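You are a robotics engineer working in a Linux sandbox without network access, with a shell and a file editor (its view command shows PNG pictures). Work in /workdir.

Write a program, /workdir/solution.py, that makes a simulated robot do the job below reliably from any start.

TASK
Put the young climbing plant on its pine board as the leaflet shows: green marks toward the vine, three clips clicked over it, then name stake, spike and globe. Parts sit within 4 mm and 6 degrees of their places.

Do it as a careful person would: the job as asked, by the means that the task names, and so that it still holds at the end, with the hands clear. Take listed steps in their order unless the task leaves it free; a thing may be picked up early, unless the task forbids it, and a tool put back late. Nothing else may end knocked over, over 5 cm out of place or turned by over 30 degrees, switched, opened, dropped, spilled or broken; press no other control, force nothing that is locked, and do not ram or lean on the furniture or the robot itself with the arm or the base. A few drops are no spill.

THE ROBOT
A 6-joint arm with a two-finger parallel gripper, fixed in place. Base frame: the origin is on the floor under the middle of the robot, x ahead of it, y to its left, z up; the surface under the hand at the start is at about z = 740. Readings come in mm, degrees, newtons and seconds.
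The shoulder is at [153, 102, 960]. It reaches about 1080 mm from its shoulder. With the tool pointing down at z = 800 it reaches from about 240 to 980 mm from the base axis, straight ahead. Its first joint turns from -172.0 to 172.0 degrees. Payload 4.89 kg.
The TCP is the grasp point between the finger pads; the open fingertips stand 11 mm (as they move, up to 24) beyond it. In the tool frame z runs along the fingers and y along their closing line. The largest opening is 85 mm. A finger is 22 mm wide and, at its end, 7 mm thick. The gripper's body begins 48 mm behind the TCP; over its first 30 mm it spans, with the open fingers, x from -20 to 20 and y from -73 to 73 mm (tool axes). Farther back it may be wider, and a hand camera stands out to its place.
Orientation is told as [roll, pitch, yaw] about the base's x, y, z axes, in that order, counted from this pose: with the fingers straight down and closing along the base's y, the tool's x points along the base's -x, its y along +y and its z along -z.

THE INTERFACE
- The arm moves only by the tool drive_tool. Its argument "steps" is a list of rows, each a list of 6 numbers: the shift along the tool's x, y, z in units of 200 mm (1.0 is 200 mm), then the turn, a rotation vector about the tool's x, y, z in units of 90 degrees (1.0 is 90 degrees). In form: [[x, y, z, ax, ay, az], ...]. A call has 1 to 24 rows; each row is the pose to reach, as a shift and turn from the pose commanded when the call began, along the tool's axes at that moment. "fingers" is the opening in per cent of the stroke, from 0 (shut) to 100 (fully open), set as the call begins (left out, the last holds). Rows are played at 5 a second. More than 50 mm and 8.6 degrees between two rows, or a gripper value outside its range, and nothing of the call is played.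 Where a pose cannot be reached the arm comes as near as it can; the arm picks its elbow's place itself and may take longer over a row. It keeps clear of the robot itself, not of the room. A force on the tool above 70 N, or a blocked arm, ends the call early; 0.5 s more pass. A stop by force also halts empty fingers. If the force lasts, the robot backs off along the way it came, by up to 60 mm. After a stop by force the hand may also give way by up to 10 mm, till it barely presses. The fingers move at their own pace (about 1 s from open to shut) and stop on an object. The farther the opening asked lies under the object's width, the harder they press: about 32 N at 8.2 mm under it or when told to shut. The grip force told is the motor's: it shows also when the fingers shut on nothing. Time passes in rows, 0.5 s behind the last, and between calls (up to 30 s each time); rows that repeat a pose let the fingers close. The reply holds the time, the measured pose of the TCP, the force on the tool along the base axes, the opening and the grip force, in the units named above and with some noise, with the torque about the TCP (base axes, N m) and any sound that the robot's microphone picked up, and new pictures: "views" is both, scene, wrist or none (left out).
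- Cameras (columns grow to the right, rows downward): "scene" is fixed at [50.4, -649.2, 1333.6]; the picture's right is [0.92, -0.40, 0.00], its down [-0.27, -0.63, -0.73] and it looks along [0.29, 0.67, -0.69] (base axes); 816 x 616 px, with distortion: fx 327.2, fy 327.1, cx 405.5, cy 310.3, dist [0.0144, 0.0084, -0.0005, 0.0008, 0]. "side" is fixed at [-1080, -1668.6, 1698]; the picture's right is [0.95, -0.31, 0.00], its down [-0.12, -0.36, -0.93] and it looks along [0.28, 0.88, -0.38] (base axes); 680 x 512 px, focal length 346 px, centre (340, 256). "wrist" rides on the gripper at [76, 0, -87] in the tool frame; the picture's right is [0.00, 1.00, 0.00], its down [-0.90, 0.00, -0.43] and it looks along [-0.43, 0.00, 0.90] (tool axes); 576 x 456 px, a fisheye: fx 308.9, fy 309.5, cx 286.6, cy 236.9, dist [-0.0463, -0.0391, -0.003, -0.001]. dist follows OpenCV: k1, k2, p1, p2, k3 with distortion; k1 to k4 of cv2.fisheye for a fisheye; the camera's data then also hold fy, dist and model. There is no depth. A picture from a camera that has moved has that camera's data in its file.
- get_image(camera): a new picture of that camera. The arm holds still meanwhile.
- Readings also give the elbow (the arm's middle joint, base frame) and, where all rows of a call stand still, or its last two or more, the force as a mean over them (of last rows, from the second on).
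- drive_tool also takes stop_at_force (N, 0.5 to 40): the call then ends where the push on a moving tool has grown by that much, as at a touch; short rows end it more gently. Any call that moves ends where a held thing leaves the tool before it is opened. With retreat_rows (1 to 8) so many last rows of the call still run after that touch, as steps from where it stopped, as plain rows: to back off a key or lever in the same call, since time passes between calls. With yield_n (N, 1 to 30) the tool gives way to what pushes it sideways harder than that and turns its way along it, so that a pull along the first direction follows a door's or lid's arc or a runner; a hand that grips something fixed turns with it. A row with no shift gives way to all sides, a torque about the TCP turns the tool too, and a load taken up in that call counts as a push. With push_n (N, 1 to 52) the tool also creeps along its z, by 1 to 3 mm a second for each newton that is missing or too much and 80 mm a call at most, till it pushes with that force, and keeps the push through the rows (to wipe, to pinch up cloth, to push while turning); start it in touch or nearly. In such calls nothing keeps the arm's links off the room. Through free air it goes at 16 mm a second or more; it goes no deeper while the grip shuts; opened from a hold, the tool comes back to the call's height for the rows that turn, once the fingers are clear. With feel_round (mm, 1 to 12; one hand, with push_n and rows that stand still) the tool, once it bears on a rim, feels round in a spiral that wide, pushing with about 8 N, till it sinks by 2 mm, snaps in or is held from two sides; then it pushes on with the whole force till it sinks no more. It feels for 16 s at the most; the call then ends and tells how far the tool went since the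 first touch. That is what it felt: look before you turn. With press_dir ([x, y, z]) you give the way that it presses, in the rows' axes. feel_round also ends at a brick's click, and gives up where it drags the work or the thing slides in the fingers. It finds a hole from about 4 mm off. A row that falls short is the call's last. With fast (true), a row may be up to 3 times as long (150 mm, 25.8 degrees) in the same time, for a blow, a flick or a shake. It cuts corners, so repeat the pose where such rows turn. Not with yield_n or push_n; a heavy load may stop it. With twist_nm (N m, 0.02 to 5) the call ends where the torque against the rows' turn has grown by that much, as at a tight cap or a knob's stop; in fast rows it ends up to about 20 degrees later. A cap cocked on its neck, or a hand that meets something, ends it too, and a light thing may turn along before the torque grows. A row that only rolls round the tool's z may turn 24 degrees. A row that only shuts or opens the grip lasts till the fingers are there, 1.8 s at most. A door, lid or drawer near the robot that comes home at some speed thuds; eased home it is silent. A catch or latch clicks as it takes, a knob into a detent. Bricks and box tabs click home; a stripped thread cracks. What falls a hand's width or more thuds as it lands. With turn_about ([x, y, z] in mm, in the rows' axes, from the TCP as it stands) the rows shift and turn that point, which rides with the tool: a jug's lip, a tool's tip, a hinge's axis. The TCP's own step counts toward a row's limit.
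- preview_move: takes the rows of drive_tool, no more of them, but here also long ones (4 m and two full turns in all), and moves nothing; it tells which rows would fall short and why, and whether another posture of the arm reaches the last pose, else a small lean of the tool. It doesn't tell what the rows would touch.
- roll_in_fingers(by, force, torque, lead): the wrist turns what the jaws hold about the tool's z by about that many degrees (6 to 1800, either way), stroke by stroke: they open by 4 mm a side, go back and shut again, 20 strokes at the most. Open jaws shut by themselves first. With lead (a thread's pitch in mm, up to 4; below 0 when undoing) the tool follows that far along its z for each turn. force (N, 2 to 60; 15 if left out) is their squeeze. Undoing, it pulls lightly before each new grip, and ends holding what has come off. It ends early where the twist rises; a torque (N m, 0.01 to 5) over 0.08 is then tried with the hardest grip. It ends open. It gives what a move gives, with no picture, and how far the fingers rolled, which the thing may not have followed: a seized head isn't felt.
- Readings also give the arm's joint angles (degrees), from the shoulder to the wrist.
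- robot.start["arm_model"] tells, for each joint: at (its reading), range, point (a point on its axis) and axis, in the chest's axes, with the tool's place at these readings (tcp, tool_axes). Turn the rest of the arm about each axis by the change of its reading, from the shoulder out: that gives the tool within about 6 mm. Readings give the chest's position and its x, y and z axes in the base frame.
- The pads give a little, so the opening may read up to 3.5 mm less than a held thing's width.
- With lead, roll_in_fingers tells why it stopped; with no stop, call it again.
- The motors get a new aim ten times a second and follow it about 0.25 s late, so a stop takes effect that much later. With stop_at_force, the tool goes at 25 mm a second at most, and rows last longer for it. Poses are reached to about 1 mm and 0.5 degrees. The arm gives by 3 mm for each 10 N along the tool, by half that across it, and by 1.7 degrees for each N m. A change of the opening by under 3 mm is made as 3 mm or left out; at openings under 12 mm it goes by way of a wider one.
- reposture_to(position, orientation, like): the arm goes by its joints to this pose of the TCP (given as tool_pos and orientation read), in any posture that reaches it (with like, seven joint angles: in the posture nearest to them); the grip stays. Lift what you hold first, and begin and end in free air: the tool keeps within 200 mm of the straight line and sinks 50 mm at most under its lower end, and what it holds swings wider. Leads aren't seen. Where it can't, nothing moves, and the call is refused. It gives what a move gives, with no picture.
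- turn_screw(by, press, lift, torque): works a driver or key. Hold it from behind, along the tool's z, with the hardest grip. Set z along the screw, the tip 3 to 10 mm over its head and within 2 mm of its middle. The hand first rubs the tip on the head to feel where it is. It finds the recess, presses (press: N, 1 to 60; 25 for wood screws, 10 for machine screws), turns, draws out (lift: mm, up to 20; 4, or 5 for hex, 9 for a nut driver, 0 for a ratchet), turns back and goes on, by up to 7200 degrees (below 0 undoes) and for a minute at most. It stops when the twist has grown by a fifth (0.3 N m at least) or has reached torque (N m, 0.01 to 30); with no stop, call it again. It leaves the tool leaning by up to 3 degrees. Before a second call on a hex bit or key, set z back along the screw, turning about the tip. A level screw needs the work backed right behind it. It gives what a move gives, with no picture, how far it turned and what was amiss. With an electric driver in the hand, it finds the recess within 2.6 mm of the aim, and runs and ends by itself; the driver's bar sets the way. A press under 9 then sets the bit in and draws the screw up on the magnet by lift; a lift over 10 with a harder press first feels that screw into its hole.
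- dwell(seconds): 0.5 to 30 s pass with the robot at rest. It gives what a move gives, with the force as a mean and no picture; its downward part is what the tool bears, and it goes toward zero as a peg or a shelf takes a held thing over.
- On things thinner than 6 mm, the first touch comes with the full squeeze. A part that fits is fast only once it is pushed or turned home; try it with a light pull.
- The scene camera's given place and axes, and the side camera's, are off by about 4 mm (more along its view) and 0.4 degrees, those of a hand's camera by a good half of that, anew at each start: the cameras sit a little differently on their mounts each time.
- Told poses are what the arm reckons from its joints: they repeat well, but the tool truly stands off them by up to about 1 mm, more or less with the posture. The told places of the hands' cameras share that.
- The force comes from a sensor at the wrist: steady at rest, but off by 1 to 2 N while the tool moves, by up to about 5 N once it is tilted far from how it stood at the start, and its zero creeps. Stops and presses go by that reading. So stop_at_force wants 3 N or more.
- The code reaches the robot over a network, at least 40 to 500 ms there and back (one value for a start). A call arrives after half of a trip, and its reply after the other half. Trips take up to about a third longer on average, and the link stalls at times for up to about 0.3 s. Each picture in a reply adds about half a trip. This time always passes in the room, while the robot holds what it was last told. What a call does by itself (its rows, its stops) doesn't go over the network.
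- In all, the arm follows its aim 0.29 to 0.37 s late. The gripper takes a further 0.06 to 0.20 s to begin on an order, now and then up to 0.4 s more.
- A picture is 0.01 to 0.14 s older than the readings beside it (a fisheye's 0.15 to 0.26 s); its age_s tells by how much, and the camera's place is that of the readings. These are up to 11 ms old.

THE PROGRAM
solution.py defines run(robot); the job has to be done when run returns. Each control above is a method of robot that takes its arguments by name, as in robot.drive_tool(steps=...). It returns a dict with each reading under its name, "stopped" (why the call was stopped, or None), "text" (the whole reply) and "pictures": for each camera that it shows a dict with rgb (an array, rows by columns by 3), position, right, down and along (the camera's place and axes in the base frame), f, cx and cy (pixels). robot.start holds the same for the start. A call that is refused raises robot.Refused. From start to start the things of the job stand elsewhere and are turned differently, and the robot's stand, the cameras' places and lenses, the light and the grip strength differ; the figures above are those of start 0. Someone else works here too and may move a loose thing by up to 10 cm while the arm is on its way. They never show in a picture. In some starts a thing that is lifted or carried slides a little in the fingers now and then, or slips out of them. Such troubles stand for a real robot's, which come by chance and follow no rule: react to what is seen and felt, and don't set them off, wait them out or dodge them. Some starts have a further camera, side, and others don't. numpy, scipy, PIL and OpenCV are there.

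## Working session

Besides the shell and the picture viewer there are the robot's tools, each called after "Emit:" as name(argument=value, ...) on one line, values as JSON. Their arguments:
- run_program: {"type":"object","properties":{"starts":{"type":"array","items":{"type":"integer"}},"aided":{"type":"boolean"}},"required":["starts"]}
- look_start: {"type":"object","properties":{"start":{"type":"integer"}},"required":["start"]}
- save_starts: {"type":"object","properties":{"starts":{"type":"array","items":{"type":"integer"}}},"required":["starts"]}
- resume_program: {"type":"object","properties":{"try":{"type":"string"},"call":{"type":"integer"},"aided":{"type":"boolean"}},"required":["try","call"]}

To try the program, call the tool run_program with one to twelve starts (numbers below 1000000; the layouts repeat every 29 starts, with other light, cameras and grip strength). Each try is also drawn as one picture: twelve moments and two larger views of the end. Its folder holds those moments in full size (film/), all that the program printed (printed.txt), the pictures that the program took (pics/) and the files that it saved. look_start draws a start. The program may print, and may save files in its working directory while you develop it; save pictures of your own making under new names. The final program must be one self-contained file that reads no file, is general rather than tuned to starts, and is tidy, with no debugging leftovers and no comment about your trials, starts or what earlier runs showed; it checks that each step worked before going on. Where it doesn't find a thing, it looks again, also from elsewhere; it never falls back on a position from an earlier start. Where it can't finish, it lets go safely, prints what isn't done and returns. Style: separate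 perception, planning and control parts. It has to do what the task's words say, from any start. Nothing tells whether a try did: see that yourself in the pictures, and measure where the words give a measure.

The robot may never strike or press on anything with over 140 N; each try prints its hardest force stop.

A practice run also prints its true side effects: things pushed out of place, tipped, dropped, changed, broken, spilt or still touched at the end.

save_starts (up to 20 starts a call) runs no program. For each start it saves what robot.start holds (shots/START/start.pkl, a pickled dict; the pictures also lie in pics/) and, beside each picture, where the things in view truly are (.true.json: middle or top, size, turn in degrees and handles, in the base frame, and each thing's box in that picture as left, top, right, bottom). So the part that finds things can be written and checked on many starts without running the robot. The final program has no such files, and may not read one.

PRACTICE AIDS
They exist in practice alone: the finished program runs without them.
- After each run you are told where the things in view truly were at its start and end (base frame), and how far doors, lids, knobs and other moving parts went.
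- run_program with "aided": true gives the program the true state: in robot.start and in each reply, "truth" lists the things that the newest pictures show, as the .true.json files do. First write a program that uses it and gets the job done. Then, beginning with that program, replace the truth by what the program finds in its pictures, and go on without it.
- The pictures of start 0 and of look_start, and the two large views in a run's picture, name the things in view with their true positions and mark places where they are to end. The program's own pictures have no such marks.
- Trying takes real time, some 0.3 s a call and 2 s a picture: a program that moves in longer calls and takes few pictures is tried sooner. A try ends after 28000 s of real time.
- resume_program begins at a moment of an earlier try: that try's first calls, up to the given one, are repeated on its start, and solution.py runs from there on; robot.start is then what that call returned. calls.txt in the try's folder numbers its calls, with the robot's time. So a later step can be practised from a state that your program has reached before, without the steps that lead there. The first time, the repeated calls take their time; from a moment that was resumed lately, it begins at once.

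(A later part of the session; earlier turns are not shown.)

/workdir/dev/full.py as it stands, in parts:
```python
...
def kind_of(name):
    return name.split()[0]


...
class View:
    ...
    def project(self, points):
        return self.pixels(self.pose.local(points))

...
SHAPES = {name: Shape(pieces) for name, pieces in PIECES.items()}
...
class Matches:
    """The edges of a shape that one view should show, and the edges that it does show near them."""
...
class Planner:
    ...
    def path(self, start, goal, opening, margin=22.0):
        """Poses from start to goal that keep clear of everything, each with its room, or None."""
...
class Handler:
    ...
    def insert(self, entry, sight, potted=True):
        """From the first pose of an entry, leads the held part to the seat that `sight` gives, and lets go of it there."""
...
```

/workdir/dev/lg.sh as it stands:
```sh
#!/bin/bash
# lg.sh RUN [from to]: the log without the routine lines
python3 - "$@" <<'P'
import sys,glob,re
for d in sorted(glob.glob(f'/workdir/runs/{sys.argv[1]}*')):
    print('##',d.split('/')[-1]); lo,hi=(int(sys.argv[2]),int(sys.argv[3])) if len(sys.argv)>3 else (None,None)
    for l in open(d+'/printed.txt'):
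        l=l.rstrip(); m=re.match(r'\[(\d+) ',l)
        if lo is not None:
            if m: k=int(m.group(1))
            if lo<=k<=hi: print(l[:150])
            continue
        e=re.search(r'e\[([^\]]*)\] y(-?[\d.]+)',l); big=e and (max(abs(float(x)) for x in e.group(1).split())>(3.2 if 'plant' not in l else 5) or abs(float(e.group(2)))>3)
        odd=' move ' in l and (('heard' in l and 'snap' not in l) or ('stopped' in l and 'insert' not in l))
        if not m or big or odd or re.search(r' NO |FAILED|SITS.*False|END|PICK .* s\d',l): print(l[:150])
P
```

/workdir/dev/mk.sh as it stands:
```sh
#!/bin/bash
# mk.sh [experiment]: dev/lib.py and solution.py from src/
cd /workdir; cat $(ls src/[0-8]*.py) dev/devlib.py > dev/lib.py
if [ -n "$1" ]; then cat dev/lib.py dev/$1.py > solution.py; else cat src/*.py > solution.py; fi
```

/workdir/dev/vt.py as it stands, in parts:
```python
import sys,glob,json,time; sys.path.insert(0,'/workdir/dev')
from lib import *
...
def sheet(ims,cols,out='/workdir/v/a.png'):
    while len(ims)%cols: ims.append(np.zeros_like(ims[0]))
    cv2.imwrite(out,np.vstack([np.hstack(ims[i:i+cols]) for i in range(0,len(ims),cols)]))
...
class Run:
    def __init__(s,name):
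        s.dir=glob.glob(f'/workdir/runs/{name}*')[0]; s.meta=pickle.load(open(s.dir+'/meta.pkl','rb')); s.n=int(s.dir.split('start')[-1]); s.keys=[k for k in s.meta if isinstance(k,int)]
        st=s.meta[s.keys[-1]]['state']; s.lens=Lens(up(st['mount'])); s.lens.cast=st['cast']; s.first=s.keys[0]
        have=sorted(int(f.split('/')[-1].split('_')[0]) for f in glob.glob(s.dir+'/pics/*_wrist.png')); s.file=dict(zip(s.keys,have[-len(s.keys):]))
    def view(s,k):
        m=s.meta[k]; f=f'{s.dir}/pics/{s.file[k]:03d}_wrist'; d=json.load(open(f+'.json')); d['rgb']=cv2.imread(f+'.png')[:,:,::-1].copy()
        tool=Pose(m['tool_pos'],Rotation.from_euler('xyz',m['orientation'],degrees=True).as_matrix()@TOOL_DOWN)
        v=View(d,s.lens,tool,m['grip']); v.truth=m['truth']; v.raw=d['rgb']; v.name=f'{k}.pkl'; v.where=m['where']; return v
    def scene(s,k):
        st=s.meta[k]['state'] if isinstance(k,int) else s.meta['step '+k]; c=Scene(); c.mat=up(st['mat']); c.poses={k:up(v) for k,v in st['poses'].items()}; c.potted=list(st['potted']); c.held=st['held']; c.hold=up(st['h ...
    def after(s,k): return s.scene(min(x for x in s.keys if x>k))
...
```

```bash
cd /workdir; dev/lg.sh 052 | grep -v "follow<look" | cut -c1-150 | head -230
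```

```text
## 052_start1
[44 103s] weigh board ok 0.91/123 e[-0.4  1.5 -0. ] y3.3 t90/90 d [ 1.4  0.7 -0.4  0.1 -0.3 -1.4] insert<seat
[83 179s] PICK clip 1 s0 tilt 0 room 42
[99 204s]  move line<put_down<set_aside F [ 0.9 -1.1  0.3] w 33.1 g 38.8 p [761.7, -138.6, 777.0] stopped in row 9: the force on the tool changed by a
[164 327s] weigh clip 2 ok 0.92/26 e[-1.9  4.8 -0.8] y0.2 t84/95 d [ 5.1  0.1 -2.8 -0.9  1.2  0.5] insert<seat
[176 344s] weigh clip 2 ok 0.86/26 e[-1.   4.2 -1.2] y0.4 t89/88 d [ 5.1  0.1 -2.8 -0.9  1.2  0.5] is_home<insert
[179 348s] track clip 2 NO 0.45/75 e[-0.9  2.  69.2] y0.5 t90/90 sits<seat
[181 350s] track clip 2 NO 0.15/105 e[-0.7  1.4 69. ] y0.6 t90/90 sits<seat
[183 352s] track clip 2 NO 0.18/138 e[-0.3  1.3 69.1] y0.6 t90/90 sits<seat
clip 2: the clip 2 is not in its place
[195 371s] find clip 2 NO 0.0/19  search<locate
[197 384s] track clip 2 ok 0.87/77 e[-10.5   1.4   4.1] y3.1 t64/65 look_closely<locate
[205 408s] FALLEN clip 2 NO 0.97/124  refind<locate
clip 2: the clip 2 cannot be grasped where it is
[213 440s] track clip 2 ok 0.88/87 e[-13.    2.2   4.8] y5.3 t63/65 look_closely<locate
[219 459s] FALLEN clip 2 NO 0.93/121  refind<locate
clip 2: the clip 2 cannot be grasped where it is
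[227 490s] track clip 2 ok 0.89/100 e[-14.9   1.9   6.1] y4.4 t63/65 look_closely<locate
[235 516s] FALLEN clip 2 NO 0.97/119  refind<locate
clip 2: the clip 2 cannot be grasped where it is
Not done: clip 2, clip 3, stake, spike, globe
[236 526s] END cpu 104

## 052_start10
[13 26s] find clip 2 ok 0.81/69 e[-1.2 -2.  -4. ] y-2.1 t70/77 find_bench
[13 26s] find clip 3 NO 0.81/69  find_bench
[13 26s] find spike NO 0.41/39  find_bench
[13 26s] find globe ok 0.97/56 e[-3.4 -2.5 -0.6] y0.0 t0/0 find_bench
[21 54s] find spike NO 0.7/36  search<find_bench
[21 54s] FALLEN spike NO 0.94/36  search<find_bench
[29 71s] find spike ok 0.88/50 e[-4.2 -1.  -0.5] y0.0 t0/0 search<find_bench
[36 89s] track clip 1 ok 0.69/40 e[-3.9  2.3 -0. ] y0.9 t90/90 follow<turn_pot
[47 114s] PICK clip 1 s18 tilt 0 room 14
[126 255s] FALLEN clip 1 NO 0.24/148  refind<locate
[126 255s] PICK clip 1 s0 tilt 0 room 36
[157 320s] track spike ok 0.89/36 e[-8.1 -4.5 -0.6] y0.0 t0/0 follow<pick
[178 347s] track clip 1 ok 0.89/102 e[ 0.1  3.6 -2.7] y-0.5 t84/89 sits<seat
[199 407s] FALLEN clip 2 NO 0.73/32  refind<locate
[199 407s] PICK clip 2 s1 tilt 0 room 39
[272 528s] track clip 2 ok 0.9/78 e[ 0.9  5.2 -3.3] y-0.3 t88/90 sits<seat
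[291 579s] find clip 3 ok 0.81/80 e[-1.9 -1.1 -4. ] y-0.6 t89/90 search<locate
[293 587s] PICK clip 3 s29 tilt 0 room 28
[296 594s] track clip 3 ok 0.9/177 e[-1.4  0.4 -3.5] y0.3 t90/90 pick<pick
[303 605s] weigh clip 3 ok 0.97/299 e[-0.6 -1.  -3.7] y-0.2 t89/90 d [-0.1  0.2 -0.5  1.5  0.4 -0.3] pick<pick
[306 616s] weigh clip 3 ok 0.97/299 e[-1.3  0.5 -3.7] y0.1 t90/91 d [-0.1  0.2 -0.5  1.5  0.4 -0.3] put_down<set_aside
[346 680s] track clip 3 ok 0.94/76 e[ 0.5  3.8 -3.1] y-1.1 t89/90 sits<seat
[404 793s]  move line<pick<pick F [-1.3 -0.3  0.8] w 23.7 g 0.1 p [925.0, -131.3, 879.5] stopped in row 5: the held thing left the tool; the commanded
spike: it slipped out of the fingers
[413 805s] find spike NO 0.57/7  search<locate
[413 805s] FALLEN spike NO 0.5/6  search<locate
[419 826s] find spike ok 0.83/73 e[-0.2 -0.3 -5.5] y0.0 t95/95 refind<search
spike: the spike cannot be grasped where it is
[434 862s] track spike ok 0.89/136 e[ 0.4 -0.3 -3.7] y0.0 t95/95 look_closely<locate
[440 874s] track spike ok 0.81/82 e[ 0.3 -0.3 -4. ] y0.0 t95/95 refind<locate
[440 874s] FALLEN spike NO 0.79/84  refind<locate
spike: the spike cannot be grasped where it is
[453 906s] track spike ok 0.8/82 e[ 0.1 -0.5 -4. ] y0.0 t95/95 refind<locate
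[453 906s] FALLEN spike NO 0.8/85  refind<locate
spike: the spike cannot be grasped where it is
Not done: spike, globe
[454 916s] END cpu 137

## 052_start11
[11 16s] find stake ok 0.96/54 e[-6.  -0.8  2. ] y-1.0 t2/3 find_bench
[129 253s] PICK clip 2 s1 tilt 0 room 19
[197 386s] PICK clip 3 s26 tilt 0 room 10
[356 651s] END cpu 68

## 052_start12
[11 20s] find stake ok 0.58/14 e[-3.6 -0.5  0.2] y-0.8 t2/3 find_bench
[11 20s] find globe ok 0.98/42 e[-3.4 -1.1 -0.2] y0.0 t0/0 find_bench
[29 78s] PICK clip 1 s17 tilt 0 room 14
[112 259s] track globe ok 1.0/54 e[-4.3  3.9 -0.1] y0.0 t0/0 follow<pick
[274 617s] track stake ok 0.67/111 e[-0.2  0.6 -0.9] y-3.3 t4/4 sits<seat
[337 737s] END cpu 80

## 052_start3
[31 75s] PICK clip 1 s0 tilt 0 room 39
[47 102s]  move line<put_down<set_aside F [-0.2  1.1  0.4] w 33.3 g 32.3 p [812.5, -290.3, 777.1] stopped in row 8: the force on the tool changed by a
[51 109s] PICK clip 3 s8 tilt 0 room 11
[244 405s] track clip 1 ok 0.93/85 e[ 1.1  4.  -1.4] y-0.2 t87/89 sits<seat
[305 542s] PICK clip 3 s0 tilt 0 room 22
[358 627s] track clip 3 ok 0.89/72 e[ 0.7  5.  -1.8] y0.2 t88/90 sits<seat
[417 731s]  move travel<seat F [-0.8 -0.5 -1.1] w 23.7 g 0.0 p [767.1, -248.6, 956.7] stopped in row 5: the held thing left the tool; the commanded po
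spike: it slipped out of the fingers
[428 749s] PICK spike s2 tilt 0 room 60
[459 801s] FALLEN spike NO 0.41/73  refind<locate
[516 893s] END cpu 84

## 052_start4
[11 19s] find clip 2 ok 0.95/65 e[ 1.4 -3.3  0.1] y-0.8 t90/90 find_bench
[11 19s] find clip 3 NO 0.95/65  find_bench
[31 89s] PICK clip 2 s0 tilt 0 room 28
[151 341s] PICK clip 2 s0 tilt 0 room 24
[206 443s] track clip 2 ok 0.91/70 e[-1.   5.5 -1.8] y0.8 t88/90 sits<seat
[209 455s] track clip 2 ok 0.93/132 e[ 3.4 -0.9  0.5] y0.6 t90/90 click<fit_clip
[227 493s] PICK clip 3 s1 tilt 0 room 26
[279 586s] track clip 3 ok 0.93/76 e[-1.5  5.3 -1.5] y-0.7 t90/90 sits<seat
[386 804s] END cpu 79

## 052_start7
[11 16s] find pot ok 0.93/221 e[-3.5 -1.7 -0.7] y0.4 t0/0 find_bench
[11 16s] find clip 1 ok 0.82/38 e[-3.4  1.1 -0.3] y-2.5 t90/90 find_bench
[11 16s] find clip 2 ok 0.86/39 e[-4.1 -0.7 -0.1] y0.0 t90/90 find_bench
[11 16s] find clip 3 ok 0.88/39 e[-3.6 -1.4 -3.3] y-0.3 t85/90 find_bench
[11 16s] find stake ok 1.0/18 e[-4.9 -0.4  0.2] y-2.1 t3/3 find_bench
[11 16s] find spike ok 0.98/43 e[-3.5 -1.1 -0.8] y0.0 t0/0 find_bench
[11 16s] find globe ok 1.0/35 e[-3.8 -0.4 -0.7] y0.0 t0/0 find_bench
[30 71s] PICK clip 2 s0 tilt 0 room 25
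[42 91s] track globe ok 1.0/38 e[-4.1  3.9 -0.1] y0.0 t0/0 follow<put_down
[50 103s] PICK clip 3 s0 tilt 0 room 32
[77 151s]  move line<pick<pick F [-0.9  0.7 -0.6] w 0.0 g 24.7 p [578.2, 68.7, 820.0] stopped in row 5: the held thing left the tool; the commanded po
board: it slipped out of the fingers
[100 206s] weigh board ok 0.93/124 e[ 0.1  0.7 -1.9] y3.2 t90/90 d [-1.8  0.3 -0.6 -0.   0.4 -1. ] insert<seat
[104 210s] weigh board ok 0.91/124 e[-0.5  0.7 -1.6] y3.2 t90/90 d [-1.8  0.3 -0.6 -0.   0.4 -1. ] insert<seat
[189 383s] track globe ok 0.84/31 e[-14.5   6.8  -0.5] y0.0 t0/0 follow<pick
[232 474s] PICK clip 3 s17 tilt 0 room 10
[360 703s] track spike ok 0.76/51 e[ 0.1 -0.3 -4. ] y0.0 t1/0 sits<seat
[390 755s] END cpu 79

## 052_start9
[30 84s] PICK clip 1 s24 tilt 0 room 16
[62 147s] weigh board ok 0.82/119 e[-1.6  1.4 -1.3] y3.3 t90/90 d [-1.3 -0.8  0.5 -0.4  0.4 -0.9] insert<seat
[149 327s] PICK clip 2 s0 tilt 0 room 19
[198 414s] track board ok 0.78/87 e[-0.8  3.9 -0.8] y0.3 t89/90 sits<seat
[201 424s] track clip 2 ok 0.96/135 e[ 3.5 -0.6 -0.4] y0.4 t89/90 click<fit_clip
[211 445s] PICK clip 3 s25 tilt 0 room 28
[368 745s] END cpu 77
```

```bash
cd /workdir && dev/lg.sh 052_start1 150 200 | head -60; dev/lg.sh 052_start10 395 425 | head -40; cat src/30_vision.py
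```

```text
## 052_start1
[151 307s] track clip 2 ok 0.97/149 e[-0.2 -0.6  0. ] y0.4 t90/90 pick<pick
[155 313s]  move line<pick<pick F [-0.9 -2.1 -0.6] w 26.5 g 0.1 p [855.9, -143.2, 775.2]
[156 315s]  move grip<pick<pick F [-0.8 -1.4  0.8] w 12.1 g 39.8 p [855.8, -143.3, 775.5]
[158 318s] weigh clip 2 ok 0.71/43 e[ 0.8  0.1 -1.2] y0.3 t89/90 d [ 1.5  0.  -0.8 -0.4  1.2  0.1] pick<pick
[160 322s] weigh clip 2 ok 0.64/38 e[-0.5  2.1 -3.2] y0.5 t82/88 d [ 3.2  0.1 -4.7 -0.1  8.   0.1] insert<seat
[160 322s] track pot ok 0.9/178 e[0.3 1.  0.9] y0.4 t0/0 sight_seat<insert
[160 322s] track board ok 0.85/66 e[-0.6  1.3 -0.4] y0.5 t89/89 sight_seat<insert
[164 327s] weigh clip 2 ok 0.92/26 e[-1.9  4.8 -0.8] y0.2 t84/95 d [ 5.1  0.1 -2.8 -0.9  1.2  0.5] insert<seat
[164 327s] track pot ok 0.89/206 e[-0.1  1.4  0.9] y0.4 t0/0 sight_seat<insert
[164 327s] track board ok 0.84/63 e[-1.   1.7 -0.2] y0.4 t89/89 sight_seat<insert
[168 334s]  move line<insert<seat F [-1.8 -0.7 -0.1] w 12.1 g 39.2 p [804.9, 2.6, 1016.5]
[169 335s]  move line<insert<seat F [-2.  -1.2  0.2] w 12.1 g 39.6 p [803.9, 10.8, 1016.1]
[170 336s]  move line<insert<seat F [-1.5 -0.6 -0.4] w 12.1 g 40.1 p [799.8, 9.8, 1016.5]
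[171 338s]  move line<insert<seat F [-2.1  0.  -0.2] w 12.1 g 40.2 p [793.9, 9.4, 1016.6]
[172 340s]  move line<insert<seat F [-2.1 -0.3 -0.2] w 12.1 g 39.8 p [788.3, 8.8, 1016.3]
[173 341s]  move line<insert<seat F [-1.5 -0.1 -0.7] w 12.1 g 39.3 p [789.2, 12.1, 1016.0]
[174 342s]  move line<insert<seat F [-2.3  0.5  0.1] w 12.1 g 39.5 p [787.8, 19.2, 1016.0]
[175 344s]  move line<insert<seat F [-2.5 -0.1 -0.6] w 12.1 g 39.1 p [787.1, 21.9, 1015.7]
[176 344s] weigh clip 2 ok 0.86/26 e[-1.   4.2 -1.2] y0.4 t89/88 d [ 5.1  0.1 -2.8 -0.9  1.2  0.5] is_home<insert
[176 344s] track pot ok 0.88/214 e[0.1 1.1 0.6] y0.3 t0/0 sight_seat<is_home
[176 344s] track board ok 0.85/57 e[ 0.1  0.2 -0.1] y0.4 t89/89 sight_seat<is_home
[177 346s]  move grip<release<insert F [-2.3 -0.2  0. ] w 25.7 g 0.1 p [787.1, 21.9, 1015.7]
[179 348s] track pot ok 0.77/202 e[0.1 1.2 0.6] y0.4 t0/0 sits<seat
[179 348s] track board ok 0.72/96 e[-0.7  1.1 -0.5] y0.4 t90/90 sits<seat
[179 348s] track clip 2 NO 0.45/75 e[-0.9  2.  69.2] y0.5 t90/90 sits<seat
[180 350s]  move travel<look_at<sits F [-2.2  0.5  0.5] w 85.0 g 0.1 p [794.5, -20.5, 1072.0]
[181 350s] track pot ok 0.76/161 e[0.3 0.9 0.3] y0.5 t0/0 sits<seat
[181 350s] track board ok 0.71/119 e[-0.5  0.5 -0.7] y0.5 t90/90 sits<seat
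[181 350s] track clip 2 NO 0.15/105 e[-0.7  1.4 69. ] y0.6 t90/90 sits<seat
[183 352s] track pot ok 0.72/145 e[0.5 0.4 0.5] y0.6 t0/0 sits<seat
[183 352s] track board ok 0.71/108 e[-0.1  0.4 -0.7] y0.5 t90/90 sits<seat
[183 352s] track clip 2 NO 0.18/138 e[-0.3  1.3 69.1] y0.6 t90/90 sits<seat
clip 2: the clip 2 is not in its place
[185 357s] track pot ok 0.73/220 e[-0.2  0.4  0.9] y0.5 t0/0 look_closely<locate
[187 360s] track pot ok 0.83/192 e[-0.1  0.4  0.8] y0.6 t0/0 look_closely<locate
[195 371s] find clip 2 NO 0.0/19  search<locate
[195 371s] FALLEN clip 2 ok 0.86/42 0.87 e[ 0.3 -0.2 -0.4] y1.0 t64/65 up[-0.44, 0.02, 0.9] search<locate
[197 384s] track clip 2 ok 0.87/77 e[-10.5   1.4   4.1] y3.1 t64/65 look_closely<locate
[199 390s] track clip 2 ok 0.94/150 e[ 0.9  1.7 -1.9] y-0.0 t65/65 follow<look_at
## 052_start10
[150 309s] track clip 1 ok 0.83/142 e[-0.8  0.4 -1.4] y0.3 t90/90 pick<pick
[154 315s]  move line<pick<pick F [-1.7 -1.9  0.8] w 26.4 g 0.0 p [683.1, -211.3, 774.2]
[155 318s]  move grip<pick<pick F [-2.2 -1.9  1.2] w 12.0 g 26.0 p [683.1, -211.4, 774.3]
[157 320s] weigh clip 1 ok 0.96/25 e[-0.1  0.8 -1.8] y0.1 t88/90 d [ 1.2  0.1 -0.9 -0.2  1.5  0. ] pick<pick
[157 320s] track globe ok 0.82/81 e[-2.9 -0.9 -1.5] y0.0 t0/0 follow<pick
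[157 320s] track spike ok 0.89/36 e[-8.1 -4.5 -0.6] y0.0 t0/0 follow<pick
[159 323s] weigh clip 1 ok 0.86/25 e[-0.3  0.3 -1.7] y-0.1 t90/89 d [ 1.4  0.1 -2.1 -0.1  2.4 -0. ] insert<seat
[159 323s] track pot ok 0.87/178 e[-0.7  0.6 -1.1] y0.0 t0/0 sight_seat<insert
[159 323s] track board ok 0.86/33 e[-0.5  0.3 -2.1] y1.0 t90/90 sight_seat<insert
[163 327s] weigh clip 1 ok 0.85/25 e[-0.1  1.1 -1.8] y0.4 t90/90 d [ 1.4  0.1 -2.1 -0.1  2.4 -0. ] insert<seat
[163 327s] track pot ok 0.9/194 e[-0.7  0.8 -0.8] y0.0 t0/0 sight_seat<insert
[163 327s] track board ok 0.87/27 e[-0.3  0.2 -1.7] y1.1 t90/90 sight_seat<insert
[167 333s]  move line<insert<seat F [-2.1 -2.1  0.9] w 12.0 g 25.8 p [716.6, -72.3, 941.6]
[168 335s]  move line<insert<seat F [-1.6 -1.9  0.8] w 12.0 g 25.7 p [717.1, -63.5, 941.4]
[169 336s]  move line<insert<seat F [-1.4 -2.   1. ] w 12.0 g 25.6 p [713.3, -63.9, 941.5]
[170 338s]  move line<insert<seat F [-1.4 -1.7  0.3] w 12.0 g 25.9 p [707.9, -62.9, 942.0]
[171 339s]  move line<insert<seat F [-1.2 -1.8  0.8] w 12.0 g 25.6 p [702.6, -61.3, 941.7]
[172 340s]  move line<insert<seat F [-2.  -1.9  0.6] w 12.0 g 25.9 p [704.0, -58.6, 941.6]
[173 342s]  move line<insert<seat F [-1.9 -1.8  1. ] w 12.0 g 26.1 p [704.2, -51.4, 941.9]
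## 052_start10
[395 777s] track globe ok 0.81/122 e[-2.2 -0.8 -1. ] y0.0 t0/0 follow<look_at
[395 777s] track spike ok 0.89/127 e[-2.8 -2.  -0.4] y0.0 t0/0 look_closely<locate
[395 777s] PICK spike 0 tilt 0 room 19
[396 780s]  move grip<travel<pick F [-0.6  0.4  0.5] w 48.0 g 0.0 p [908.8, -145.1, 885.9]
[398 783s] track spike ok 0.94/149 e[-1.6 -1.2 -2.3] y0.0 t0/0 pick<pick
[402 789s]  move line<pick<pick F [-1.1 -0.7  0.7] w 48.3 g 0.0 p [924.7, -131.9, 831.0]
[403 792s]  move grip<pick<pick F [-1.1 -0.7  0.9] w 28.5 g 11.9 p [924.7, -131.8, 831.1]
[404 793s]  move line<pick<pick F [-1.3 -0.3  0.8] w 23.7 g 0.1 p [925.0, -131.3, 879.5] stopped in row 5: the held thing left the tool; the commanded
spike: it slipped out of the fingers
[405 795s]  move grip<get_clear_of_dropped<recover F [-1.2 -0.9  0.7] w 37.6 g 0.0 p [925.0, -131.3, 879.4]
[413 805s] find spike NO 0.57/7  search<locate
[413 805s] FALLEN spike NO 0.5/6  search<locate
[419 826s] find spike ok 0.83/73 e[-0.2 -0.3 -5.5] y0.0 t95/95 refind<search
[421 833s] track spike ok 0.95/135 e[-1.7 -1.7 -1.7] y0.0 t96/95 look_closely<locate


# ======================================================================================
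# Perception: pictures, colours and the fitting of shapes
# ======================================================================================

def ramp(value, zero, one):
    return np.clip((value - zero) / (one - zero), 0, 1)


# How well a shade fits a material, from its logarithmic brightness, warmth and greenness beside the grey mat's.
MATERIALS = {
    "green": lambda light, warm, green: ramp(green, 0.05, 0.17),
    "blue": lambda light, warm, green: ramp(warm, -0.07, -0.2),
    "clay": lambda light, warm, green: ramp(0.35 * warm - green, 0.0, 0.3),
    "red": lambda light, warm, green: ramp(0.1 * warm - green, 0.0, 0.13),
    "plastic": lambda light, warm, green: ramp(green - 0.3 * np.maximum(warm, 0), 0.04, 0.14),
    "grey": lambda light, warm, green: ramp(np.hypot(warm, 2 * green), 0.22, 0.08),
    "wood": lambda light, warm, green: ramp(warm, 0.12, 0.3) * ramp(green, 0.2, 0.1),
    "pale": lambda light, warm, green: ramp(light, -0.15, 0.3) * ramp(warm, 0.3, 0.1) * ramp(green, 0.15, 0.05),
    "dark": lambda light, warm, green: ramp(light, -0.35, -0.7) * ramp(warm, 0.5, 0.25) * ramp(green, 0.15, 0.05),
    "hole": lambda light, warm, green: ramp(light, -0.8, -1.5),
    "soil": lambda light, warm, green: np.maximum(ramp(light, -0.25, -0.65), ramp(warm, 0.3, 0.5)),
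}
SEE_THROUGH = ("hole", "soil")


def camera_pose(picture):
    left, _, right = np.linalg.svd(np.column_stack([picture[axis] for axis in ("right", "down", "along")]))
    return Pose(picture["position"], left @ right)


def leaves_move_along(before, after):
    """Whether leaves go along with the hand, from two pictures of a fixed camera, each with the place of the hand."""
    masks, places = [], []
    for picture, point in (before, after):
        shades = np.log(cv2.GaussianBlur(np.array(picture["rgb"], np.float32), (0, 0), 1.0) + 14)
        excess = shades[..., 1:2] - shades[..., ::2]
        local = camera_pose(picture).local(point - 110 * Z)
        places.append(picture["f"] * local[:2] / local[2] + (picture["cx"], picture["cy"]))
        near = cv2.circle(np.zeros(shades.shape[:2]), tuple(places[-1].astype(int).tolist()), int(290 * picture["f"] / local[2]), 1, -1)
        masks.append(near * np.all(excess > np.median(excess, axis=(0, 1)) + (0.06, 0.1), axis=2))
    gone, come = (mask * (1 - cv2.dilate(other, np.ones((5, 5)))) for mask, other in (masks, masks[::-1]))
    return np.sum(gone * ndimage.shift(cv2.dilate(come, np.ones((9, 9))), (places[0] - places[1])[::-1], order=0)) > 30


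class Lens:
    """What the hand camera has learnt about itself: where it sits on the tool, and its colour cast."""

    def __init__(self, mount):
        self.mount = mount
        self.cast = np.zeros(3, np.float32)

    def centre_on_pads(self, views):
        """Shifts the mount so that the open finger pads are seen where they are."""
        errors = []
        for view in map(copy.copy, views):
            view.screens = []
            pads = fit_shape(SHAPES["open pads"], [view], view.tool, (4, 4, 4, 0.01, 0.01, 0.01), slack=4.0)
            if pads.share > 0.5:
                errors.append(view.tool.local(pads.pose.p))
        if errors:
            self.mount = self.mount.shifted(-np.median(errors, axis=0))


class View:
    """A picture of the hand camera, and where it was taken."""

    FIELD = 56.0

    def __init__(self, picture, lens, tool, opening):
        self.lens, self.tool = lens, Pose(tool.p, camera_pose(picture).R @ lens.mount.R.T)
        self.screens = [(Hand.at(opening).shape, self.tool)]
        self.focal = np.array([picture["f"], picture["fy"]])
        self.centre = np.array([picture["cx"], picture["cy"]])
        self.dist = np.r_[np.array(picture["dist"])[::-1], 1.0]
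        self.rgb = cv2.GaussianBlur(np.array(picture["rgb"], np.float32), (0, 0), 0.6)
        height, width = self.rgb.shape[:2]
        self.level = float(np.median(np.log(self.rgb[height // 10:height * 6 // 10:3, width // 6:-width // 6:3].mean(axis=2) + 14)))
        self._open = None

    @property
    def pose(self):
        return self.tool @ self.lens.mount

    def pixels(self, local):
        """Where points, given in the camera's frame, appear in the picture."""
        off = np.hypot(local[..., 0], local[..., 1]) + 1e-9
        angle = np.minimum(np.arctan2(off, local[..., 2]), 1.15)
        return local[..., :2] * (angle * np.polyval(self.dist, angle * angle) / off)[..., None] * self.focal + self.centre

    def project(self, points):
        return self.pixels(self.pose.local(points))

    def covers(self, pixels, border=4.0):
        angle = math.radians(self.FIELD)
        radius = self.focal[0] * angle * np.polyval(self.dist, angle * angle)
        size = np.array(self.rgb.shape[1::-1]) - 1
        return (np.all((pixels > border) & (pixels < size - border), axis=-1)
                & (np.linalg.norm(pixels - self.centre, axis=-1) < radius - border))

    @property
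    def open_area(self):
        """A mask of the pixels that show the room, and not the hand or what it holds."""
        if self._open is None:
            rows, columns = np.indices(self.rgb.shape[:2])
            mask = self.covers(np.dstack([columns, rows])).astype(np.uint8)
            for shape, place in self.screens:
                for corners in shape.corners:
                    cv2.fillConvexPoly(mask, cv2.convexHull(self.project(place(corners)).astype(np.int32)), 0)
            self._open = cv2.erode(mask, np.ones((7, 7), np.uint8)).astype(np.float32)
        return self._open

    def free_depth(self, things, blinding):
        """For each pixel, how far one sees before a known thing is in the way; 0 where that is of a blinding material."""
        depth = np.full(self.rgb.shape[:2], 9000, np.float32)
        pieces = [(self.pose.local(place(corners)), material in blinding)
                  for shape, place in things for corners, material in zip(shape.corners, shape.materials)]
        for local, blind in sorted(pieces, key=lambda piece: -np.linalg.norm(piece[0], axis=1).max()):
            outline = cv2.convexHull(self.pixels(local).astype(np.int32))
            cv2.fillConvexPoly(depth, outline, 0.0 if blind else np.linalg.norm(local, axis=1).mean())
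        return cv2.erode(depth, np.ones((3, 3))) * self.open_area

    @staticmethod
    def read(image, pixels):
        pixels = pixels.astype(np.float32)
        return cv2.remap(image, pixels[..., 0], pixels[..., 1], cv2.INTER_LINEAR)

    def shade(self, rgb):
        red, green, blue = np.moveaxis(np.log(rgb + 14) - self.lens.cast, -1, 0)
        return (red + green + blue) / 3 - self.level, red - blue, green - (red + blue) / 2

    def edges(self, pixels, normals, materials, creases, reach):
        """For each expected edge point: offsets along its normal at which the picture has an edge, and their merit."""
        steps = np.arange(-reach - 2, reach + 2.1, 0.5)
        line = pixels[:, None] + steps[:, None] * normals[:, None]
        side = normals[:, None, ::-1] * (1, -1)
        profile = sum(self.read(self.rgb, line + k * side) for k in (-1, 0, 1)) / 3
        slope = np.linalg.norm(profile[:, 2:] - profile[:, :-2], axis=2)
        before, here, after = slope[:, 2:-4], slope[:, 3:-3], slope[:, 4:-2]
        offsets = steps[4:-4] + 0.25 * np.clip((after - before) / np.maximum(2 * here - before - after, 1e-6), -1, 1)
        contrast = here / (profile[:, 4:-4].mean(axis=2) + 40)
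        merit = ((here >= before) & (here > after)) * ramp(contrast, 0.02, 0.1)
        shades = self.shade(profile)
        for material in set(materials):
            rows = materials == material
            likeness = MATERIALS[material](*(shade[rows] for shade in shades))
            inside, outside = likeness[:, :-8], likeness[:, 8:]
            if material == "pale":
                fitting = 0.5 * ramp(shades[2][rows, :-8], 0.15, 0.05) * (1 + ramp(inside - outside, -0.1, 0.1))
            else:
                fitting = np.sqrt(inside) * (0.15 + 0.85 * ramp(inside - outside, -0.05, 0.3))
            merit[rows] *= np.where(creases[rows, None], 0.5 * np.sqrt(inside * outside), fitting)
        best = np.argsort(-merit, axis=1)[:, :6]
        return np.take_along_axis(offsets, best, 1), np.take_along_axis(merit, best, 1)


class Shape:
    """Convex pieces of known materials, whose edges can be looked for in pictures."""

    def __init__(self, pieces):
        planes, edges, self.first = [], [], []
        for index, (_, corners) in enumerate(pieces):
            hull = ConvexHull(corners)
            self.first.append(sum(map(len, planes)))
            planes.append(hull.equations[np.unique(hull.equations.round(4), axis=0, return_index=True)[1]])
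            for face, others in enumerate(hull.neighbors):
                for k, other in enumerate(others):
                    normals = hull.equations[[face, other], :3]
                    if other > face and normals[0] @ normals[1] < 0.9999:
                        edges.append(np.r_[corners[np.delete(hull.simplices[face], k)].ravel(), normals.ravel(), index])
        edges = np.array(edges)
        self.planes = np.vstack(planes)
        self.ends, self.normals = edges[:, :6].reshape(-1, 2, 3), edges[:, 6:12].reshape(-1, 2, 3)
        self.owner = edges[:, 12].astype(int)
        self.materials = np.array([material for material, _ in pieces])
        self.solid = ~np.isin(self.materials, SEE_THROUGH)
        self.corners = [corners for _, corners in pieces]
        corners = np.vstack(self.corners)
        self.centre = (corners.min(axis=0) + corners.max(axis=0)) / 2
        self.reach = np.linalg.norm(corners - self.centre, axis=1).max()

    def lead(self, eye, points):
        """For each point and piece: how far before the point its line of sight enters the piece, or -inf."""
        far = np.linalg.norm(points - eye, axis=1, keepdims=True)
        rate = (((points - eye) / far) @ self.planes[:, :3].T).astype(np.float32) + np.float32(1e-9)
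        meet = -(self.planes[:, :3] @ eye + self.planes[:, 3]).astype(np.float32) / rate
        enter = np.maximum.reduceat(np.where(rate < 0, meet, 0), self.first, axis=1)
        leave = np.minimum.reduceat(np.where(rate > 0, meet, np.inf), self.first, axis=1)
        return np.where(enter < leave, far - enter, -np.inf)

    def hides(self, eye, points, slack=1.5):
        hidden = np.zeros(len(points), bool)
        rays = unit(points - eye)
        passing = np.linalg.norm(np.cross(rays, self.centre - eye), axis=1) < self.reach
        if passing.any():
            hidden[passing] = (self.lead(eye, points[passing])[:, self.solid] > slack).any(axis=1)
        return hidden

    def outline(self, eye, step):
        """Points on the edges seen from the eye, their outward directions, materials, and which are mere creases."""
        facing = np.einsum("ijk,ik->ij", self.normals, unit(eye - self.ends.mean(axis=1)))
        rim = facing[:, 0] * facing[:, 1] < 0
        sharp = np.sum(self.normals[:, 0] * self.normals[:, 1], axis=1) < 0.5
        crease = (facing.min(axis=1) > 0.25) & sharp & np.isin(self.materials[self.owner], ("green", "clay"))
        chosen = np.flatnonzero((rim | crease) & np.isin(self.materials[self.owner], list(MATERIALS)))
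        lengths = np.linalg.norm(self.ends[chosen, 1] - self.ends[chosen, 0], axis=1)
        stations = np.cumsum(lengths)
        marks = np.arange(step / 2, stations[-1], step)
        index = np.searchsorted(stations, marks)
        share = np.clip((stations[index] - marks) / lengths[index], 0.1, 0.9)[:, None]
        edge = chosen[index]
        run = self.ends[edge, 1] - self.ends[edge, 0]
        points = self.ends[edge, 0] + share * run
        across = np.cross(unit(run), unit(points - eye))
        sidelong = np.linalg.norm(across, axis=1) > 0.3
        outward = unit(across) * np.sign(np.sum(across * self.normals[edge].sum(axis=1), axis=1) + 1e-9)[:, None]
        materials, crease = self.materials[self.owner[edge]], crease[edge]
        lead = self.lead(eye, points + 0.35 * outward)
        alike = (lead > -np.inf) & (self.materials == materials[:, None])
        shown = np.where(crease, ~(lead[:, self.solid] > 1.5).any(axis=1), ~(alike | (lead > 2.0) & self.solid).any(axis=1))
        for face in (0, 1):
            beside = points[crease] + 0.3 * self.normals[edge[crease], face] - 0.3 * self.normals[edge[crease], 1 - face]
            shown[crease] &= ~self.hides(eye, beside, 0.0)
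        shown &= sidelong
        return points[shown], outward[shown], materials[shown], crease[shown]


SHAPES = {name: Shape(pieces) for name, pieces in PIECES.items()}


class Sighting:
    """A fitted pose, the share of its expected edges that were found, and how many were in view."""

    def __init__(self, pose, shares, counts):
        self.pose, self.shares, self.counts = pose, np.array(shares), np.array(counts)
        self.count = int(self.counts.sum())
        self.share = float(self.shares @ self.counts / max(self.count, 1))


class Matches:
    """The edges of a shape that one view should show, and the edges that it does show near them."""

    def __init__(self, view, shape, pose, screens, reach):
        eye = view.pose.p
        scale = np.linalg.norm(eye - pose(shape.centre)) / view.focal[0]
        points, outward, materials, creases = shape.outline(pose.local(eye), max(2.5 * scale, shape.reach / 45))
        world, outward = pose(points), outward @ pose.R.T
        pixels = view.project(world)
        shown = view.covers(pixels)
        for screen, place in view.screens + screens:
            for side in (-1.2, 1.2):
                shown[shown] = ~screen.hides(place.local(eye), place.local(world[shown] + side * scale * outward[shown]), 3.0)
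        self.view, self.points, self.pixels = view, points[shown], pixels[shown]
        self.count = len(self.points)
        if self.count:
            along = np.cross(unit(world - eye), outward)[shown]
            tangents = unit(view.project(world[shown] + 0.1 * along) - self.pixels)[:, ::-1] * (1, -1)
            sense = np.sum(tangents * (view.project(world[shown] + 0.1 * outward[shown]) - self.pixels), axis=1)
            self.normals = tangents * np.sign(sense)[:, None]
            self.materials, self.creases = materials[shown], creases[shown]
            self.offsets, self.merits = view.edges(self.pixels, self.normals, self.materials, self.creases, reach)

    def shifts(self, pose):
        """How far the edge points move along their normals with the shape placed so."""
        return np.sum((self.view.project(pose(self.points)) - self.pixels) * self.normals, axis=1)

    def pull(self, shifts, spread):
        """The gap from each edge point to the edges near it, and the trust in that gap."""
        gaps = self.offsets - shifts[:, None]
        weights = self.merits * np.exp(-0.5 * (gaps / spread) ** 2)
        total = weights.sum(axis=1)
        return np.sum(weights * gaps, axis=1) / (total + 1e-9), total / (total + 0.25)

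    def share(self):
        found = ((np.abs(self.offsets) < 1.2) * ramp(self.merits, 0.05, 0.3)).max(axis=1)
        return float(np.average(found, weights=np.where(self.creases, 0.2, 1.0)))


def fit_shape(shape, views, guess, freedom, screens=(), slack=4.0, frame=None):
    """Moves a shape from its guessed pose till its edges lie on those in the views.

    `freedom` tells how far it may stray along and about the axes of `frame`, `slack` how far off its edges may be.
    """
    frame = frame or guess
    held = frame.inverse() @ guess
    prior, state = np.array(freedom, float), np.zeros(6)

    def spread_in(view, size):
        return float(np.clip(size * view.focal[0] / np.linalg.norm(view.pose.p - guess(shape.centre)), 0.7, 14.0))

    for size in [slack * 0.45 ** k for k in range(6) if slack * 0.45 ** k > 0.6] + [min(slack, 0.35), 0.0]:
        pose = frame.nudged(state) @ held
        matches = [Matches(view, shape, pose, list(screens), math.ceil(2.2 * spread_in(view, size))) for view in views]
        seen = [match for match in matches if match.count]
        if not seen or not size:
            break
        nudged = [frame.nudged(state + 0.05 * axis) @ held for axis in np.eye(6)]
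        rates = [np.column_stack([match.shifts(other) for other in nudged]) / 0.05 for match in seen]
        step = np.zeros(6)
        for narrowing in np.geomspace(1.0, 0.5, 8):
            normal, right = np.diag(prior ** -2.0), -(state + step) / prior ** 2
            for match, rate in zip(seen, rates):
                spread = spread_in(match.view, size * narrowing)
                gaps, trust = match.pull(rate @ step, spread)
                weights = trust * min(1.0, 80 / match.count) / (0.5 * spread + 0.2) ** 2
                normal, right = normal + (rate.T * weights) @ rate, right + (rate.T * weights) @ gaps
            step += np.linalg.solve(normal, right)
        state += step
    return Sighting(pose, [match.share() if match.count else 0.0 for match in matches], [match.count for match in matches])
```

```bash
cd /workdir && dev/mk.sh && cat > v/t8.py <<'EOF'
import sys; sys.path.insert(0,'/workdir/dev')
from vt import *
R=Run(sys.argv[1]); ims=[]
for k in map(int,sys.argv[2:]):
    v=R.view(k); s=R.after(k); s0=R.scene(k)
    name=s0.held or 'clip 2'
    P=v.tool@s.hold if s.held else s.poses.get(name)
    c=v.project(v.tool((0,0,20))[None])[0]; S=3.2
    A=np.array([[S,0,240-S*c[0]],[0,S,240-S*c[1]]]); im=cv2.warpAffine(np.ascontiguousarray(v.raw[:,:,::-1]),A,(480,420),flags=cv2.INTER_CUBIC)
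    if P is not None:
        m=Matches(v,SHAPES[kind_of(name)],P,[],2); ok=((np.abs(m.offsets)<1.2)*m.merits).max(1)>0.15
        for p,o in zip(m.pixels,ok): cv2.circle(im,tuple(np.round((p@A[:,:2].T+A[:,2])*16).astype(int)),22,(255,255,0) if o else (0,0,255),-1,cv2.LINE_AA,4)
    cv2.putText(im,str(k),(2,14),0,0.5,(255,0,255),1); ims.append(im)
    print(k,[(t['centre'],t['yaw'],t['tilt']) for t in v.truth if 'clip' in t['name']])
sheet(ims,3)
EOF
python3 v/t8.py 052_start1 158 160 164 176 179
```

```text
158 [([588.0, -233.0, 996.0], -29.0, 90), ([610.0, -184.0, 924.0], -28.0, 90), ([447.0, -590.0, 753.0], 104.0, 86)]Traceback (most recent call last):
  File "/workdir/v/t8.py", line 5, in <module>
    v=R.view(k); s=R.after(k); s0=R.scene(k)
  File "/workdir/dev/vt.py", line 54, in view
    m=s.meta[k]; f=f'{s.dir}/pics/{s.file[k]:03d}_wrist'; d=json.load(open(f+'.json')); d['rgb']=cv2.imread(f+'.png')[:,:,::-1].copy()
      ~~~~~~^^^
KeyError: 160
```

View /workdir/v/a.png

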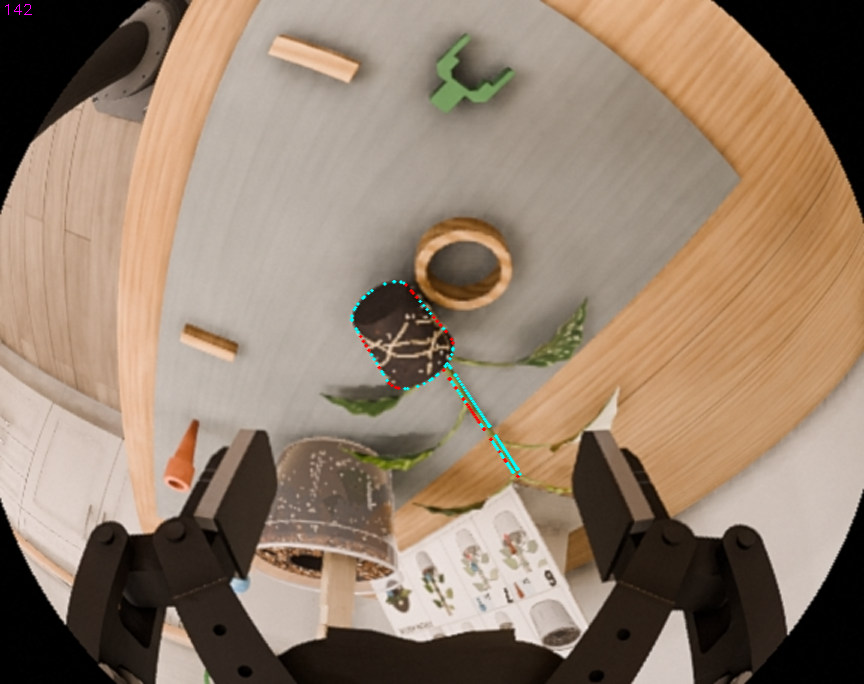

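```bash
cd /workdir && sed -i "s|s.dir=glob.glob(f'/workdir/runs/{name}\*')\[0\]|s.dir=sorted(glob.glob(f'/workdir/runs/{name}*'))[0]|" dev/vt.py && sed -i "s|for d in sorted(glob.glob(f'/workdir/runs/{sys.argv\[1\]}\*')):|for d in sorted(glob.glob(f'/workdir/runs/{sys.argv[1]}'+('' if 'start' in sys.argv[1] else '*'))):|" dev/lg.sh && python3 v/t8.py 052_start1 158 160 164 176 179
```

```text
158 [([781.0, 53.0, 924.0], 11.0, 89), ([889.0, -312.0, 756.0], 103.0, 90), ([879.0, -123.0, 831.0], -48.0, 90)]
160 [([781.0, 53.0, 924.0], 11.0, 89), ([889.0, -312.0, 756.0], 103.0, 90), ([793.0, -1.0, 995.0], 10.0, 88)]
164 [([781.0, 53.0, 924.0], 11.0, 89), ([889.0, -312.0, 756.0], 103.0, 90), ([788.0, 24.0, 997.0], 12.0, 95)]
176 [([781.0, 54.0, 924.0], 11.0, 89), ([889.0, -312.0, 756.0], 103.0, 90), ([781.0, 52.0, 995.0], 11.0, 88)]
179 [([781.0, 51.0, 924.0], 11.0, 90), ([889.0, -312.0, 756.0], 103.0, 90), ([739.0, -2.0, 874.0], -51.0, 65)]
```

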